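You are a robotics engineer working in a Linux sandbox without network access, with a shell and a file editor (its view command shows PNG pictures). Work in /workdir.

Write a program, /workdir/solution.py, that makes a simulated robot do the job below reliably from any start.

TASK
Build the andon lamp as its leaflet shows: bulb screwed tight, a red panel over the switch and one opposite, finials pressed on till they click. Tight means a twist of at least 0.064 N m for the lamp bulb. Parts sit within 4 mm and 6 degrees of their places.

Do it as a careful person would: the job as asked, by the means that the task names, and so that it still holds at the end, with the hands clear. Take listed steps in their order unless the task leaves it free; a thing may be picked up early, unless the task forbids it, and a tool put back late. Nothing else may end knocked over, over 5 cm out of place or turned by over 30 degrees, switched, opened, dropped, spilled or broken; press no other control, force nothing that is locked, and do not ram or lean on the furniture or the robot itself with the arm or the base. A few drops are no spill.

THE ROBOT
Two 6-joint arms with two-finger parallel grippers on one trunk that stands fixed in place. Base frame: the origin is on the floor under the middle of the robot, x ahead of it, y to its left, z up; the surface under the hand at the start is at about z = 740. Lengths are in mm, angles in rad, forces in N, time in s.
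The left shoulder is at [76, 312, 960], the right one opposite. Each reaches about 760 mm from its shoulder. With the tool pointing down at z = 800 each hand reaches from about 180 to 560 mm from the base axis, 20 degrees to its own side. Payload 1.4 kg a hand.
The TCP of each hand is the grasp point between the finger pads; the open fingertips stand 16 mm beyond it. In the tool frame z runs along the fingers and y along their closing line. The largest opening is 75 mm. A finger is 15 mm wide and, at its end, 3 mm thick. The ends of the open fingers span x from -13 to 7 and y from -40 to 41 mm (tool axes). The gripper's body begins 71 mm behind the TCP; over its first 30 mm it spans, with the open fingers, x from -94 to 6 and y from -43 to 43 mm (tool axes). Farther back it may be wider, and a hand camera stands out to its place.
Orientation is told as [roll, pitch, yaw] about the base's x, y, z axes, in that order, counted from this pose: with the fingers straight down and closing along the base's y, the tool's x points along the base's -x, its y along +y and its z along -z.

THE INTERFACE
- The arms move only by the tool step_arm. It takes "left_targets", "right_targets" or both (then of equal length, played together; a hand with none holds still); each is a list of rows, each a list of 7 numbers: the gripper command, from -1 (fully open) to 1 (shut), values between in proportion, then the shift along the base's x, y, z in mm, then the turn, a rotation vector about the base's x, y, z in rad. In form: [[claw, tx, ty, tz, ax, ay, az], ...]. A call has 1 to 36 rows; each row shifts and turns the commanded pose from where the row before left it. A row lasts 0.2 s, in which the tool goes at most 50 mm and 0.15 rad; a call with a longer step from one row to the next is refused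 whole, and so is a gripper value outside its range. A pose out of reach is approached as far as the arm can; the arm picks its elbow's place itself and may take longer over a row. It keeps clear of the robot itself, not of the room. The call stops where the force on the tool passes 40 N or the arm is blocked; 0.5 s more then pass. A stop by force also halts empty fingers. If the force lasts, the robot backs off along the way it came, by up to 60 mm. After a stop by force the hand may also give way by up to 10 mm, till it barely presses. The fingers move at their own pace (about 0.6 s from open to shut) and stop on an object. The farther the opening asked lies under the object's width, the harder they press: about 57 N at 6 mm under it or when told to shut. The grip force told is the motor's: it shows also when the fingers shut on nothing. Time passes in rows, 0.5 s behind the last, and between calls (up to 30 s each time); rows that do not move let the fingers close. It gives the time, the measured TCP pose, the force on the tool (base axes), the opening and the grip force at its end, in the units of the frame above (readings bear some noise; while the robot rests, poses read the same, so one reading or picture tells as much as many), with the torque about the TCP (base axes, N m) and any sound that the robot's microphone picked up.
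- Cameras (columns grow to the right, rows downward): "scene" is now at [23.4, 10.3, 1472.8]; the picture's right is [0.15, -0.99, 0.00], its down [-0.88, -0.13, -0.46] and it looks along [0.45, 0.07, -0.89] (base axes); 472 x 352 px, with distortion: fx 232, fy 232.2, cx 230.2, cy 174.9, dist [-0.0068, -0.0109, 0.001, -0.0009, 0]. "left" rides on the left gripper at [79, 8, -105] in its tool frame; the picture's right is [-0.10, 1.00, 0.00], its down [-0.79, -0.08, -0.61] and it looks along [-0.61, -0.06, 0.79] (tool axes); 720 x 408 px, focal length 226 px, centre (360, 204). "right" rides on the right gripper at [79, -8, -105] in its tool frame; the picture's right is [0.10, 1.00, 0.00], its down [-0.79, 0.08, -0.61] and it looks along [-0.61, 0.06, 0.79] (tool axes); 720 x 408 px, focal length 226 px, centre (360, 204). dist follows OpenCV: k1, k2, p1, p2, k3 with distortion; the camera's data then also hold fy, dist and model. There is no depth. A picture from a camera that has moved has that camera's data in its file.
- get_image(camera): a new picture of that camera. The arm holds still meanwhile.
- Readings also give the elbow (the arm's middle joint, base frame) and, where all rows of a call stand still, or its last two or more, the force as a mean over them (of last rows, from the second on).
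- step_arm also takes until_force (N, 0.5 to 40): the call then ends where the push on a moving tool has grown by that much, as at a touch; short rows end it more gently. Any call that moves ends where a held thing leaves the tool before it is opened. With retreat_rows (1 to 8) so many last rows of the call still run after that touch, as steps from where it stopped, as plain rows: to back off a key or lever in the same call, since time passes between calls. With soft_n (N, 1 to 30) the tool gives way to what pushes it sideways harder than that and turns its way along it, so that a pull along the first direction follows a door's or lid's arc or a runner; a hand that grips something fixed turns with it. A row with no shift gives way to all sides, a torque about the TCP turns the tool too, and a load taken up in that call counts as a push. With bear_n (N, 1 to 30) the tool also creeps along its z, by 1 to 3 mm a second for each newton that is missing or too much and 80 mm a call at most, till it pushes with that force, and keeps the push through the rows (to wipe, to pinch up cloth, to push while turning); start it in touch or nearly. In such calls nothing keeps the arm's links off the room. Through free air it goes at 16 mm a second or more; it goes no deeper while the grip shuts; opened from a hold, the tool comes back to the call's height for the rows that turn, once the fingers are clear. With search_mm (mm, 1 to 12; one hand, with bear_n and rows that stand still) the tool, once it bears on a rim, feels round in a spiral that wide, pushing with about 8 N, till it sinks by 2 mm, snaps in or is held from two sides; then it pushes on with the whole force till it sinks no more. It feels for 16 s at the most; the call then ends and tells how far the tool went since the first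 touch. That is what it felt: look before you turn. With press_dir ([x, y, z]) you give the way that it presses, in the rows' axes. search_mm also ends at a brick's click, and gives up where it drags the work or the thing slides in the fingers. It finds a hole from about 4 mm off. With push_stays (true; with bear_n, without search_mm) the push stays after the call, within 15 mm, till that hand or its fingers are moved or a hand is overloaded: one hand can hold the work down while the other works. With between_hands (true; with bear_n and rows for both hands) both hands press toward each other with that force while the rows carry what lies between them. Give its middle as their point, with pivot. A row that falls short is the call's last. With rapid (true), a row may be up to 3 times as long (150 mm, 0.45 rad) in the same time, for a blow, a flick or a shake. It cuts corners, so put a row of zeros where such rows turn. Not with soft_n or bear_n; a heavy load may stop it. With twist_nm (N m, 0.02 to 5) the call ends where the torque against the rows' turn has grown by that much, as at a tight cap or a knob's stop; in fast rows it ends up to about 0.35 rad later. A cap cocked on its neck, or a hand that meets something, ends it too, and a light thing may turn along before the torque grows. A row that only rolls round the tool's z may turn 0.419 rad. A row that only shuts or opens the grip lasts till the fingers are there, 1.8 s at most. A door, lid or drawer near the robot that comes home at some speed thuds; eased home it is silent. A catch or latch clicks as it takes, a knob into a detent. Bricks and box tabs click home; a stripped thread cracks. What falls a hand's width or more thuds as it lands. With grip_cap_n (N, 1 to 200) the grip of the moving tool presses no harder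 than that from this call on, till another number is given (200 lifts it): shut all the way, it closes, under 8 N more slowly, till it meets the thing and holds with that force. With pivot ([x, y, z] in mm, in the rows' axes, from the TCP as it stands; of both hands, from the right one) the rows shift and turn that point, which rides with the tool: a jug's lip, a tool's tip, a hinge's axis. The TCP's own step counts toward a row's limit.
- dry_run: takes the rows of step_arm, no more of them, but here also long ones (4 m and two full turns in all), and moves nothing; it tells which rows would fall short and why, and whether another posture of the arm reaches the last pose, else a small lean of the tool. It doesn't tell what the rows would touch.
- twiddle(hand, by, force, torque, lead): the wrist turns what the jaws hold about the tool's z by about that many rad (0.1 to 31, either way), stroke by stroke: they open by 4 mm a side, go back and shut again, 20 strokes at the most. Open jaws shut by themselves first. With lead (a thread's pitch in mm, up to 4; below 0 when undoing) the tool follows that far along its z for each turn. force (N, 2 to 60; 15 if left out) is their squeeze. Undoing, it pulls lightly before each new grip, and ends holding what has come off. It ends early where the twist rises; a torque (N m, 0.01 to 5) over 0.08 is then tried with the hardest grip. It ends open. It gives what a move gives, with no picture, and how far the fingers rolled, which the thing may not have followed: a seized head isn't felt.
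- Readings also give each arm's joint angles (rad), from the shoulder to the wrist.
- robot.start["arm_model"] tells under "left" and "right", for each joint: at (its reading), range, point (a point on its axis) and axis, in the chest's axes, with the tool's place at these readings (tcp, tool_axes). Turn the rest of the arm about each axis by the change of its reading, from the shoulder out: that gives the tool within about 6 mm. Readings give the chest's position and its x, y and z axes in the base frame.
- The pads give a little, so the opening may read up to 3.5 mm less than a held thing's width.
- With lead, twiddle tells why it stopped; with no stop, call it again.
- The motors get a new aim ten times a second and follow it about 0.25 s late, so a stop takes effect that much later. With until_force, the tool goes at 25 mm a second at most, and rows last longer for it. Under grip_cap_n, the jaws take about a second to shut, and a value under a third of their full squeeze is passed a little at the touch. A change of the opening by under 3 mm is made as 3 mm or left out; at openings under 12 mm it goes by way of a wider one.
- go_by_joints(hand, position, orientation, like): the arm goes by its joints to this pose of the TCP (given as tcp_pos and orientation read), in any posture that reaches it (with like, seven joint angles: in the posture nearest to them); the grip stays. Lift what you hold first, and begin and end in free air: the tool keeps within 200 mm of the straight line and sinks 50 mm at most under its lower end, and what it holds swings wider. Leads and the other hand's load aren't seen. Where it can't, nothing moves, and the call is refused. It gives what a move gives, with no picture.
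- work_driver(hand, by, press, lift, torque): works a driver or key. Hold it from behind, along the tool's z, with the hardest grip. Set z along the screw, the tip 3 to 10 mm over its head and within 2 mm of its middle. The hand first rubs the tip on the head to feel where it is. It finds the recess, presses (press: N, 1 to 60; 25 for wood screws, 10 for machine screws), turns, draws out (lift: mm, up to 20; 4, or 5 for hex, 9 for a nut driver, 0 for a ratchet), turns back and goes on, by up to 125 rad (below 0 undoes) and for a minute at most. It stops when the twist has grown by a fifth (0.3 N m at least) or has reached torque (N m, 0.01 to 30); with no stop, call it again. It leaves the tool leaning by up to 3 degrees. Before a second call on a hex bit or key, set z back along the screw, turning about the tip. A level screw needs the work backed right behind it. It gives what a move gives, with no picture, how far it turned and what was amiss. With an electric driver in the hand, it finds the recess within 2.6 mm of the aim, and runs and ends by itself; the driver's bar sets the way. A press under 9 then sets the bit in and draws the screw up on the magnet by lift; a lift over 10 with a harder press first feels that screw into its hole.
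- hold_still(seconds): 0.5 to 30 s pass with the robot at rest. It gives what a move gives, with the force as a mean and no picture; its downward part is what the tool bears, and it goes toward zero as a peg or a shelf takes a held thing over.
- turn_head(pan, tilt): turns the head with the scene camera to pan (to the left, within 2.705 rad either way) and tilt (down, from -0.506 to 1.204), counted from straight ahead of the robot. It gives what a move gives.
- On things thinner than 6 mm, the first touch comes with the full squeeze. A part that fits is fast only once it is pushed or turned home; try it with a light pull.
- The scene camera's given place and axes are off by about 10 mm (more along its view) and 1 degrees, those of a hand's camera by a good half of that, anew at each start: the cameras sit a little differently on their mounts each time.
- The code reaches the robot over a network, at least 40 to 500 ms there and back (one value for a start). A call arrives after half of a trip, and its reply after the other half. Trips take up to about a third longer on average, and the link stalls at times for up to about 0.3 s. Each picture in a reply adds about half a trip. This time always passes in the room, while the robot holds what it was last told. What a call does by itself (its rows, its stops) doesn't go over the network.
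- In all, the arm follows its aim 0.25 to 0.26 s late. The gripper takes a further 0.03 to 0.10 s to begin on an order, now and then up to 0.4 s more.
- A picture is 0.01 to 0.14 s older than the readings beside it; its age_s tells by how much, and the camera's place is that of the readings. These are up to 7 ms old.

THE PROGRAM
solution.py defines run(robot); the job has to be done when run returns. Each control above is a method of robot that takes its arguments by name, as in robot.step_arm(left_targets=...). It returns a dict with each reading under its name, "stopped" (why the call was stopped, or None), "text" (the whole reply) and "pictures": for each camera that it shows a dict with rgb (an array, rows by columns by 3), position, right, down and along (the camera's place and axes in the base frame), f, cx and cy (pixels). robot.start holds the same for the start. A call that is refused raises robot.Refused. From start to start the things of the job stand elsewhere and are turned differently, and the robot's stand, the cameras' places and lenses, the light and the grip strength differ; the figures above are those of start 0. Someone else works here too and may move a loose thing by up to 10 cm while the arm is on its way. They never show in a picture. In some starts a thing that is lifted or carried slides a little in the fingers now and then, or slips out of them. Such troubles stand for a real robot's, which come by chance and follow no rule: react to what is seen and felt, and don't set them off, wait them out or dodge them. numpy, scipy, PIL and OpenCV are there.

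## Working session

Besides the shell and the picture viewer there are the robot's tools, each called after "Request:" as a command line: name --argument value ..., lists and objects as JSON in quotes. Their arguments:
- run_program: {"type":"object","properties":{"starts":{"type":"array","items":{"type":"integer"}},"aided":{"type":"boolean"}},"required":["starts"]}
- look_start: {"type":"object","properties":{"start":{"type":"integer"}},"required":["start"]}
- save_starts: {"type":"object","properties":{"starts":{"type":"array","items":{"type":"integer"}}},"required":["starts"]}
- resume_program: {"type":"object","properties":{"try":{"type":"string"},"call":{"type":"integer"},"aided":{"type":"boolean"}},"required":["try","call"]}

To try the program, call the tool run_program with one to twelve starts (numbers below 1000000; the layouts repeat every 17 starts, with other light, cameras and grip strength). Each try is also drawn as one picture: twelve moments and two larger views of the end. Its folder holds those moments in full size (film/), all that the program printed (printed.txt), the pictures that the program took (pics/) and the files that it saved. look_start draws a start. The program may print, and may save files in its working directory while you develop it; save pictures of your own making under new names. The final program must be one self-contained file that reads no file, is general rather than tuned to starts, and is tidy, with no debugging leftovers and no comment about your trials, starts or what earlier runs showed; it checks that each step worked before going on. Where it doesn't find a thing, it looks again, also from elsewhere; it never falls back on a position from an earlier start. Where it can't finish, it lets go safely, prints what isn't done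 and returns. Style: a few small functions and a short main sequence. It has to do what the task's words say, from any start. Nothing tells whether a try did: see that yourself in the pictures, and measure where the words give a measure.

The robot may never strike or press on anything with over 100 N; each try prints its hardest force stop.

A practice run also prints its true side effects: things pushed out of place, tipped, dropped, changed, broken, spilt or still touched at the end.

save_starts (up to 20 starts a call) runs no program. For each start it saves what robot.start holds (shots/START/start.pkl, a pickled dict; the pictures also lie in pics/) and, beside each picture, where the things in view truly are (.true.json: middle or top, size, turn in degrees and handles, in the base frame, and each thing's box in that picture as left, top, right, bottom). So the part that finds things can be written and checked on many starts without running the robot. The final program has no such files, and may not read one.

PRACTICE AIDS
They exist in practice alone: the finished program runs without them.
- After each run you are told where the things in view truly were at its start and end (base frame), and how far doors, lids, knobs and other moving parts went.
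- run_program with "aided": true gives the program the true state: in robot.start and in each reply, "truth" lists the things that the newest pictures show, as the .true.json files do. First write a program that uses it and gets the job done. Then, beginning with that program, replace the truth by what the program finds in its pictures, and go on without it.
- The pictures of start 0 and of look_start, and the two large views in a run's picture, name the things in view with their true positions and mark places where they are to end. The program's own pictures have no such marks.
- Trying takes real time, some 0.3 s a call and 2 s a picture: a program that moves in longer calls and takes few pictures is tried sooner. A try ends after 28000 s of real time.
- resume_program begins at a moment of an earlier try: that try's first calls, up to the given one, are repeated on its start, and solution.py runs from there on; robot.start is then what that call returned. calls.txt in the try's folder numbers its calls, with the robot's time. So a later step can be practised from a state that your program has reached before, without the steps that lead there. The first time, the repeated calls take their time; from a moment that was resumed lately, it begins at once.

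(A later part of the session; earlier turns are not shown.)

```bash
cd /workdir && ls && wc -l src/*.py
```

```text
__pycache__
body.pkl
bundle.py
close
cset.py
dat.py
dbg.py
det
dev.py
dset.py
ed.py
ex.py
finials.pkl
grip.pkl
hooks.py
ins.sh
kin.py
lay.py
lg.sh
lv.py
mk.py
mont.py
pics
pl.py
rec.py
runs
scene.pkl
shots
solution.py
src
src_c7
start0
t1.py
t10.py
t11.py
t12.py
t13.py
t14.py
t15.py
t16.py
t17.py
t18.py
t19.py
t2.py
t20.py
t21.py
t22.py
t23.py
t24.py
t25.py
t26.py
t27.py
t28.py
t29.py
t3.py
t30.py
t31.py
t32.py
t33.py
t34.py
t35.py
t36.py
t37.py
t38.py
t39.py
t4.py
t40.py
t41.py
t42.py
t43.py
t44.py
t45.py
t46.py
t47.py
t48.py
t49.py
t5.py
t50.py
t51.py
t52.py
t53.py
t6.py
t7.py
t8.py
t9.py
toy.py
v
x1.py
x2.py
x3.py
   139 src/a_geometry.py
    93 src/b_parts.py
   264 src/c_vision.py
    49 src/d_kinematics.py
   215 src/e_arm.py
   140 src/f_room.py
   219 src/g_bench.py
    56 src/h_find.py
   228 src/i_detect.py
   215 src/j_plan.py
    57 src/k_seats.py
   142 src/l_survey.py
   373 src/m_handle.py
   122 src/p_job.py
    18 src/z_main.py
  2330 total
```

```bash
cd /workdir && cat src/a_geometry.py src/b_parts.py src/c_vision.py
```

```text
"""Builds the andon lamp with two soft, uncalibrated arms.

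Everything is measured by fitting solid models to the edges in the pictures.
Poses are 4x4 matrices in mm.  The world frame stands on the board under the
middle of the lamp base, with z up and the switch on the -x side.
"""
import functools
import itertools

import cv2
import numpy as np
from scipy.linalg import block_diag
from scipy.sparse.csgraph import dijkstra
from scipy.spatial import ConvexHull
from scipy.spatial.transform import Rotation

# ---------------------------------------------------------------- poses

inv = np.linalg.inv
norm = np.linalg.norm
X, Y, Z = np.eye(3)
RANDOM = np.random.default_rng(0)


def pose(shift=(0, 0, 0), turn=(0, 0, 0)):
    """The pose with this origin and this rotation vector."""
    T = np.eye(4)
    T[:3, :3] = cv2.Rodrigues(np.array(turn, float))[0]
    T[:3, 3] = shift
    return T


def twist(T):
    """Shift and rotation vector of a pose, as six numbers."""
    return np.r_[T[:3, 3], Rotation.from_matrix(T[:3, :3]).as_rotvec()]


def nudged(T, step):
    """T shifted and turned about its own origin, along the outer axes."""
    out = pose(turn=step[3:]) @ T
    out[:3, 3] = T[:3, 3] + step[:3]
    return out


def gap(A, B):
    """The step that nudges A onto B."""
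    return np.r_[B[:3, 3] - A[:3, 3], twist(B @ inv(A))[3:]]


def slid(distance, way):
    """Shifts along a direction, for any array of distances."""
    T = np.tile(np.eye(4), np.shape(distance) + (1, 1))
    T[..., :3, 3] = np.multiply.outer(distance, way)
    return T


def raised(T, height):
    return slid(height, Z) @ T


def frame(x, y, z, origin):
    T = np.eye(4)
    T[:3] = np.column_stack([x, y, z, origin])
    return T


def apply(T, points):
    return points @ T[:3, :3].T + T[:3, 3]


def slopes(function, size):
    """Derivatives of a pose-valued function of some numbers about zero, one column each."""
    centre = function(np.zeros(size))
    return np.array([gap(centre, function(1e-4 * e)) for e in np.eye(size)]).T / 1e-4


def unit(v):
    return v / np.maximum(norm(v, axis=-1, keepdims=True), 1e-9)


# ---------------------------------------------------------------- solids

COLOURS = dict(
    room=(170, 140, 110), table=(220, 188, 133), felt=(178, 173, 158), dark=(175, 118, 88),
    light=(243, 228, 186), hole=(35, 25, 20), green=(119, 217, 136), white=(240, 237, 232),
    glass=(240, 235, 222), steel=(180, 165, 150), brass=(170, 122, 40), red=(235, 108, 70),
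    cream=(240, 218, 180), yellow=(204, 164, 68), black=(60, 55, 55), post=(130, 82, 62), groove=(65, 40, 30))
MATERIAL = {name: i for i, name in enumerate(COLOURS)}
LOG_COLOUR = np.log(np.array(list(COLOURS.values())) + 25.0)
MAX_FACES = 18


def box(material, x, y, z):
    """A block; each span is (from, to), or a width that is centred on zero."""
    spans = [(-s / 2, s / 2) if np.isscalar(s) else s for s in (x, y, z)]
    return [(material, np.array(list(itertools.product(*spans)), float))]


def lathe(material, profile, at=(0, 0)):
    """A round body along z from a profile of (diameter, height) pairs."""
    a = np.arange(16) * np.pi / 8
    rings = [np.c_[at[0] + 0.505 * d * np.cos(a), at[1] + 0.505 * d * np.sin(a), np.full(16, z)]
             for d, z in profile]
    return [(material, np.r_[low, high]) for low, high in zip(rings, rings[1:])]


def placed(solids, T):
    return [(material, apply(T, points)) for material, points in solids]


def faces_and_edges(points):
    """Planes of a convex hull, and its edges with the normals on their two sides."""
    hull = ConvexHull(points)
    _, first, face = np.unique(hull.equations.round(4) + 0.0, axis=0,
                               return_index=True, return_inverse=True)
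    planes, face, edges = hull.equations[first], face.ravel(), []
    for i, k in itertools.product(range(len(face)), range(3)):
        j = hull.neighbors[i, k]
        if face[i] < face[j]:
            a, b = points[np.delete(hull.simplices[i], k)]
            stops = np.linspace(a, b, int(norm(b - a) // 50) + 2)
            edges += [[*ends, *planes[[face[i], face[j]], :3]] for ends in zip(stops, stops[1:])]
    return planes, edges


class Shape:
    """A rigid body made of convex solids."""

    def __init__(self, solids):
        self.solids = solids
        hulls = [faces_and_edges(points) for _, points in solids]
        self.planes = np.array([np.resize(planes, (MAX_FACES, 4)) for planes, _ in hulls])
        self.edges = np.array([edge for _, edges in hulls for edge in edges])
        self.material = np.array([MATERIAL[material] for material, _ in solids])
        self.corners = np.array([box(None, *zip(p.min(0), p.max(0)))[0][1] for _, p in solids])
        self.points = np.concatenate([points for _, points in solids])

    def planes_at(self, T):
        return self.planes @ inv(T)


# ---------------------------------------------------------------- the kit and the gripper

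CORNERS = list(itertools.product((1, -1), repeat=2))
BASE_TOP, RECESS_FLOOR, POCKET_FLOOR, TABLE_TOP = 35.3, 29.7, 13.2, -11.0
FELT = (-206.0, 124.8), (-445.5, 445.5)
STANDS = [(75, -170 - 60 * k) for k in range(4)]
RACKS = [(-157 + 70 * k, 170) for k in range(4)]
RING = (-19.6, -350.2)


def rim(material, outer, inner, z):
    """A square frame round a rectangular hole."""
    solids = []
    for s in (1, -1):
        solids += box(material, sorted((s * inner[0] / 2, s * outer / 2)), outer, z)
        solids += box(material, inner[0], sorted((s * inner[1] / 2, s * outer / 2)), z)
    return solids


def base_solids():
    solids = rim("dark", 142.5, (57, 57), (0, BASE_TOP)) + rim("post", 57, (30.6, 46.4), (0, RECESS_FLOOR))
    solids += box("post", 30.6, 46.4, (0, POCKET_FLOOR)) + box("yellow", (-71.8, -71.25), 44, (7, 26))
    for a, b in CORNERS:
        solids += placed(box("hole", 11.9, 11.9, (-1, 0.02)), pose([55 * a, 55 * b, BASE_TOP]))
    return solids


def stand_solids():
    solids = []
    for stand in STANDS:
        solids += placed(box("light", 21.2, 21.2, (0, 18.6)), pose([*stand, 0]))
    for (x, y), (a, b) in itertools.product(RACKS, CORNERS):
        solids += placed(box("light", 5.0, 11.6, (0, 19.3)), pose([x + 4.6 * a, y + 38 * b, 0]))
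    return solids + lathe("light", [(30.4, 0), (30.4, 14)], RING) + lathe("post", [(17, 13), (17, 14.02)], RING)


def post_solids():
    solids = box("post", 11, 11, (-88, -67.6)) + box("groove", 9.6, 9.6, (-67.6, 56.5))
    for a, b in CORNERS:
        solids += placed(box("post", 6.7, 6.7, (-67.6, 56.5)), pose([5.9 * a, 5.9 * b, 0]))
    return solids + lathe("light", [(7, 56.5), (7, 88)])


def rail_solids(material, low):
    holes = [lathe("hole", [(8.1, low - 0.02), (8.1, low + 11.02)], (x, 0))[0] for x in (55, -55)]
    return box(material, 156, 18.2, (low, low + 11)) + holes


def finger_solids(side, carriage):
    """A finger with its pad in the plane y = 0, on the side of y with the given sign."""
    bend = [(5.4, 0, -10), (5.4, 7.7, -10), (-28.5, 7.7, -10), (-28.5, 0.7, -10)]
    tip = [(5.7, 0, 16), (5.7, 2.7, 16), (-6.4, 2.7, 16), (-6.4, 0, 16)]
    root = [(9, 4, -62.1), (9, 22.7, -62.1), (-60, 23.2, -62.1), (-78.2, 4.8, -62.1), (5.5, 23.3, -46.9)]
    solids = [("black", np.array(bend + tip, float)), ("black", np.array(bend + root, float))]
    if carriage:
        solids += box("black", (-62.4, 5.6), (4, 23.8), (-66.7, -62.1))
        solids += box("black", (-12, 5.6), (-34.8, 4), (-66.7, -62.1))
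        solids += box("black", (-12, 3.6), (-34.8, -5), (-74, -66.7))
    return placed(solids, np.diag([1, side, 1, 1]))


def palm_solids(side):
    outline = [(-8, -38.1), (-8, 42.7), (-46, -38.2), (-46, 38), (-80, -36), (-80, 36)]
    plate = np.array([(x, y, z) for x, y in outline for z in (-84, -78.5)])
    solids = box("black", (-22, -1.7), (-37, 43.6), (-78.5, -70.8)) + [("black", plate)]
    return placed(solids, np.diag([1, side, 1, 1]))


MOTOR = Shape(lathe("black", [(62, -190), (62, -85)], (-44, 0)))
HEEL = Shape(box("black", (-104, -70), 86, (-101, -71)))
BRACKET = Shape(box("black", (-15, 70), 40, (-140, -105)) + box("black", (62, 104), 56, (-138, -93)))
SHAPES = {
    "table": Shape(box("table", (-300, 400), 1500, (-60, TABLE_TOP))),
    "board": Shape(box("felt", *FELT, (-1, 0)) + box("light", (-209.4, 128.2), 897.8, (TABLE_TOP, -2))),
    "stands": Shape(stand_solids()),
    "base": Shape(base_solids()),
    "bin": Shape(box("yellow", (154, 390), (-581, -274), (TABLE_TOP, 70))),
    "leaflet": Shape(placed(box("white", 2, 422.5, (0, 304.5)), pose(turn=0.51 * Y))),
    "battery": Shape(box("green", 45.2, 29.6, 16.2)),
    "holder": Shape(box("white", 55.6, 55.6, (-15.0, -7.2)) + lathe("white", [(26, -7.2), (26, 14.8)])
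                    + lathe("post", [(17.2, 14), (17.2, 14.82)])),
    "bulb": Shape(lathe("steel", [(10.4, -32), (14.4, -28), (14.4, -13.5)])
                  + lathe("glass", [(13.8, -13.5), (32, 0.6), (32, 19.8), (16, 31.6)])),
    "post": Shape(post_solids()),
    "red panel": Shape(box("light", 99, 4, 124) + box("red", 83, 4.04, 108)),
    "cream panel": Shape(box("light", 99, 4, 124) + box("cream", 83, 4.04, 108)),
    "plain rail": Shape(rail_solids("dark", -5.5)),
    "lipped rail": Shape(rail_solids("light", 0) + box("light", 89, 18.2, (-11, 0))),
    "finial": Shape(lathe("brass", [(15.6, -9.1), (15.6, 2), (14, 4.8), (9.6, 7.7), (1, 9.2)])
                    + lathe("hole", [(7.6, -9.12), (7.6, -8)])),
}


# ---------------------------------------------------------------- fitting models to pictures

class View:
    """One picture, with the pose of the camera that took it."""

    def __init__(self, picture):
        self.f, self.centre = picture["f"], np.array([picture["cx"], picture["cy"]]) - 0.5
        self.rgb = picture["rgb"]
        if "dist" in picture:
            K = np.array([[self.f, 0, self.centre[0]], [0, self.f, self.centre[1]], [0, 0, 1]])
            self.rgb = cv2.undistort(self.rgb, K, np.array(picture["dist"]))
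        self.size = np.array(self.rgb.shape[1::-1])
        self.told = frame(*(unit(np.array(picture[k])) for k in ("right", "down", "along")),
                          picture["position"])
        self.pose = self.told
        self.blurred = {}

    def smooth(self, sigma):
        if sigma not in self.blurred:
            self.blurred[sigma] = cv2.GaussianBlur(self.rgb.astype(np.float32), (0, 0), sigma)
        return self.blurred[sigma]

    def sample(self, uv, sigma=0.6):
        """Colours at the pixels uv[rows, columns]."""
        uv = uv.astype(np.float32)
        return cv2.remap(self.smooth(sigma), uv[..., 0], uv[..., 1], cv2.INTER_LINEAR,
                         borderMode=cv2.BORDER_REPLICATE)

    def sees(self, bodies):
        """The bodies of the world in the camera's frame."""
        world = inv(self.pose)
        return [(shape, world @ T) for shape, T in bodies]

    def project(self, p):
        return self.centre + self.f * p[..., :2] / np.maximum(p[..., 2:], 1.0)

    def rays(self, uv):
        return np.c_[(uv - self.centre) / self.f, np.ones(len(uv))]

    def holds(self, uv, border=3):
        return ((uv > border) & (uv < self.size - 1 - border)).all(-1)

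    def cast(self, bodies, uv):
        """Depth, body, material and normal of what each pixel shows.

        bodies lists (shape, pose in the camera's frame).
        """
        planes = np.concatenate([s.planes_at(T) for s, T in bodies]).astype(np.float32)
        corners = np.concatenate([apply(T, s.corners) for s, T in bodies])
        owner = np.concatenate([np.full(len(s.planes), i) for i, (s, _) in enumerate(bodies)])
        materials = np.concatenate([s.material for s, _ in bodies])
        seen, ahead = self.project(corners), corners[..., 2] > 1
        low = np.where(ahead.all(1)[:, None], seen.min(1), -np.inf)
        high = np.where(ahead.all(1)[:, None], seen.max(1), np.inf)
        u, v = uv[:, :1], uv[:, 1:]
        ray, solid = np.nonzero((u > low[:, 0]) & (u < high[:, 0]) & (v > low[:, 1])
                                & (v < high[:, 1]) & ahead.any(1))
        p = planes[solid]
        slope = (p[..., :3] @ self.rays(uv).astype(np.float32)[ray, :, None])[..., 0] + 1e-12
        reach = -p[..., 3] / slope
        entry = np.where(slope < 0, reach, -1e9)
        near = entry.max(1)
        hits = np.flatnonzero((near < np.where(slope > 0, reach, 1e9).min(1)) & (near > 1))
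        hits = hits[np.argsort(-near[hits])]
        depth, body = np.full(len(uv), 1e4), np.full(len(uv), -1)
        material, normal = np.zeros(len(uv), int), np.zeros((len(uv), 3))
        depth[ray[hits]], body[ray[hits]] = near[hits], owner[solid[hits]]
        material[ray[hits]] = materials[solid[hits]]
        normal[ray[hits]] = p[hits, entry[hits].argmax(1), :3]
        return depth, body, material, normal


def edge_points(view, shape, T, spacing):
    """Points along the edges of a body that face the camera, with the edges' directions."""
    a, b = apply(T, shape.edges[:, 0]), apply(T, shape.edges[:, 1])
    normals = shape.edges[:, 2:] @ T[:3, :3].T
    facing = np.einsum("ijk,ik->ij", normals, a) < 0
    sharp = (normals[:, 0] * normals[:, 1]).sum(1) < 0.6
    wanted = (facing[:, 0] != facing[:, 1]) | (facing.all(1) & sharp)
    pixels = norm(np.cross(b - a, unit(a + b)), axis=1) * view.f / np.maximum(norm(a + b, axis=1) / 2, 50)
    total = np.cumsum(np.minimum(pixels, 600) * wanted)
    marks = np.arange(spacing / 2, total[-1], spacing)
    edge = np.searchsorted(total, marks)
    along = (total[edge] - marks) / np.minimum(pixels, 600)[edge]
    start, span = shape.edges[edge, 0], shape.edges[edge, 1] - shape.edges[edge, 0]
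    return start + along[:, None] * span, unit(span)


class Outline:
    """The visible edge points of some bodies in a view, with the colour step expected at each."""

    def __init__(self, view, bodies, others, spacing):
        self.view = view
        found = [edge_points(view, shape, T, spacing) for shape, T in bodies]
        body = np.concatenate([np.full(len(p), i) for i, (p, _) in enumerate(found)])
        local = np.concatenate([p for p, _ in found])
        point = np.concatenate([apply(T, p) for (_, T), (p, _) in zip(bodies, found)])
        way = np.concatenate([d @ T[:3, :3].T for (_, T), (_, d) in zip(bodies, found)])
        uv = view.project(point)
        normal = unit(view.project(point + 0.1 * way) - uv) @ [[0, 1], [-1, 0]]
        keep = np.flatnonzero(view.holds(uv) & (point[:, 2] > 20))
        offsets = np.array([-1.6, -0.1, 0.1, 1.6])[:, None, None]
        probes = (uv[keep] + offsets * normal[keep]).reshape(-1, 2)
        depth, owner, material, face = (a.reshape(4, len(keep), *a.shape[1:])
                                        for a in view.cast(bodies + others, probes))
        up = inv(view.pose)[:3, 2]
        colour = LOG_COLOUR[material] + np.where(owner < 0, 0, 0.35 * (face @ up - 1))[..., None]
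        step, at_edge = colour[3] - colour[0], colour[2] - colour[1]
        z = point[keep, 2]
        own = ((owner[1:3] == body[keep]) & (abs(depth[1:3] - z) < 1 + 0.01 * z)).any(0)
        own &= depth[1:3].min(0) > z - 1 - 0.01 * z
        jump = abs(depth[2] - depth[1]) > 4 + 0.02 * z
        fold = (face[1] * face[2]).sum(1) < 0.6
        good = own & ((norm(at_edge, axis=1) > 0.15) | jump | fold) & (norm(step - at_edge, axis=1) < 0.65)
        good &= (material[[0, 3]] != MATERIAL["black"]).any(0)
        backdrop = (owner[[0, 3]] < 0).any(0)
        self.signed = (norm(step, axis=1) > np.where(backdrop, 0.9, 0.3))[good]
        shadow = 0.8 * (owner[3] == body[keep]) - 0.8 * (owner[0] == body[keep])
        self.steps = unit(np.array([step, step + shadow[:, None]])[:, good])
        self.weight = np.where(norm(step, axis=1) > 0.3, 1.0, np.where(backdrop, 0.6, 0.3))[good]
        keep = keep[good]
        self.body, self.local, self.normal = body[keep], local[keep], normal[keep]

    def __len__(self):
        return len(self.body)

    def pixels(self, poses):
        T = np.array(poses)[self.body]
        return self.view.project(np.einsum("nij,nj->ni", T[:, :3, :3], self.local) + T[:, :3, 3])

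    def contrast(self, before, after):
        """How much the colours on the two sides of each point look like its edge, with or without a shadow."""
        step = np.log((after + 25) / (before + 25))
        along = np.maximum(*(np.einsum("nkc,nc->nk", step, expected) for expected in self.steps))
        size = np.sqrt(np.einsum("nkc,nkc->nk", step, step))
        return np.where(self.signed[:, None], np.maximum(along, 0), size)

    def scores(self, uv, sigma):
        """Edge scores from 0 to 1 at trial pixels uv[point, trial]."""
        reach = max(1.0, sigma) * self.normal[:, None]
        c = self.contrast(self.view.sample(uv - reach, sigma), self.view.sample(uv + reach, sigma))
        return c / (c + 0.25)

    def measure(self, uv, reach):
        """Offset along the normal to the nearest good edge, and the trust in it."""
        s = np.arange(-reach - 1.5, reach + 1.51, 0.25)
        line = uv[:, None] + s[:, None] * self.normal[:, None]
        side = self.normal[:, None, ::-1] * [1, -1]
        colours = sum(self.view.sample(line + k * side) for k in (-1, 0, 1)) / 3
        before, after, s = colours[:, :-6], colours[:, 6:], s[3:-3]
        contrast = self.contrast(before, after)
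        slope = norm(after - before, axis=2) * (contrast > 0.02)
        peak = (slope[:, 1:-1] >= slope[:, :-2]) & (slope[:, 1:-1] > slope[:, 2:])
        merit = peak * np.sqrt(contrast[:, 1:-1]) * np.exp(-0.5 * (s[1:-1] / (0.7 * reach)) ** 2)
        i, k = np.arange(len(uv)), merit.argmax(1) + 1
        low, mid, high = slope[i, k - 1], slope[i, k], slope[i, k + 1]
        offset = s[k] + 0.125 * np.clip((high - low) / (2 * mid - low - high + 1e-6), -1, 1)
        trust = np.clip((contrast[i, k] - 0.04) / 0.2, 0, 1) * (merit.max(1) > 0)
        return offset, trust


class Fit:
    """Fits the numbers x of a model to pictures, given a normal prior about zero.

    model(x) gives, for each view, the (shape, pose in the camera's frame) to be
    matched; others holds what may hide them or lie behind them.  faith tells how
    much each body counts in the fine fit.
    """

    def __init__(self, views, model, others, sigma, spacing=4.0, faith=None):
        self.views, self.model, self.others, self.spacing = views, model, others, spacing
        self.faith = np.ones(99) if faith is None else np.array(faith)
        sigma = np.array(sigma, float)
        self.root = np.diag(sigma) if sigma.ndim == 1 else np.linalg.cholesky(sigma)
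        self.y = np.zeros(len(sigma))
        self.information = np.eye(len(sigma))

    @property
    def x(self):
        return self.root @ self.y

    @property
    def covariance(self):
        return self.root @ inv(self.information) @ self.root.T

    def trace(self, spacing):
        outlines = [Outline(view, bodies, others, spacing)
                    for view, bodies, others in zip(self.views, self.model(self.x), self.others)]
        self.outlines = outlines
        return sum(map(len, outlines)) > 3

    def pixels(self, y):
        return [o.pixels([T for _, T in bodies])
                for o, bodies in zip(self.outlines, self.model(self.root @ y))]

    def linearised(self):
        """For each view that shows something: outline, pixels and their derivatives."""
        uv = self.pixels(self.y)
        moved = [self.pixels(self.y + 0.01 * e) for e in np.eye(len(self.y))]
        return [(o, uv[i], np.stack([100 * (m[i] - uv[i]) for m in moved], -1))
                for i, o in enumerate(self.outlines) if len(o)]

    def search(self, blurs=(3.0, 2.0, 1.2), trials=400, spread=1.0):
        """Coarse alignment by sampling, from blurred to sharp."""
        cover = np.eye(len(self.y)) * spread ** 2
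        for sigma in blurs:
            if not self.trace(2 * self.spacing):
                break
            terms, mean = self.linearised(), np.zeros(len(self.y))
            total = sum(o.weight.sum() for o, _, _ in terms)
            for _ in range(3):
                steps = RANDOM.multivariate_normal(mean, cover, trials)
                steps[0] = mean
                score = sum(o.weight @ o.scores(uv[:, None] + (J @ steps.T).transpose(0, 2, 1), sigma)
                            for o, uv, J in terms) / total
                best = steps[np.argsort(0.003 * ((self.y + steps) ** 2).sum(1) - score)[:trials // 20]]
                mean = best[:trials // 60].mean(0)
                cover = 0.3 * cover + (best - mean).T @ (best - mean) / len(best)
            self.y = self.y + mean
        return self

    def unsure(self):
        """By about how many pixels the prior leaves the outlines open."""
        if not self.trace(3 * self.spacing):
            return 0
        return np.percentile(np.concatenate([norm(J, axis=(1, 2)) for _, _, J in self.linearised()]), 80)

    def align(self):
        """Searches as widely as the prior asks for, then refines."""
        unsure = self.unsure()
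        blurs = [blur for blur in (8, 5, 3, 2, 1.2) if blur < 0.8 * unsure]
        return self.search(blurs, 900 if unsure > 8 else 300).refine()

    def refine(self, reaches=(3.0, 2.0, 1.5)):
        """Robust least squares on the edges found near the model's own."""
        for reach in reaches:
            if not self.trace(self.spacing):
                break
            terms = self.linearised()
            J = np.concatenate([np.einsum("ni,nik->nk", o.normal, D) for o, _, D in terms])
            offset, trust = np.concatenate([o.measure(uv, reach) for o, uv, _ in terms], axis=1)
            trust = trust * np.concatenate([self.faith[o.body] * o.weight / np.sqrt(1 + np.bincount(o.body)[o.body] / 60)
                                            for o, _, _ in terms])
            step = np.zeros(len(self.y))
            for scale in reach * np.array([0.6, 0.4, 0.3, 0.3]):
                w = trust / (1 + ((offset - J @ step) / scale) ** 2) ** 2 / 0.7 ** 2
                self.information = np.eye(len(step)) + J.T @ (w[:, None] * J)
                step = np.linalg.solve(self.information, J.T @ (w * offset) - self.y)
            self.y = self.y + step
        return self

    def support(self):
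        """For each body: the share of its visible outline that the pictures confirm, and its length."""
        self.trace(self.spacing)
        count = len(self.model(self.x)[0])
        found, total = np.zeros(count), np.zeros(count)
        for o, uv in zip(self.outlines, self.pixels(self.y)):
            if len(o):
                offset, trust = o.measure(uv, 2.0)
                found += np.bincount(o.body, o.weight * trust * np.exp(-(offset / 0.9) ** 2), count)
                total += np.bincount(o.body, o.weight, count)
        return found / (total + 2), total * self.spacing
```

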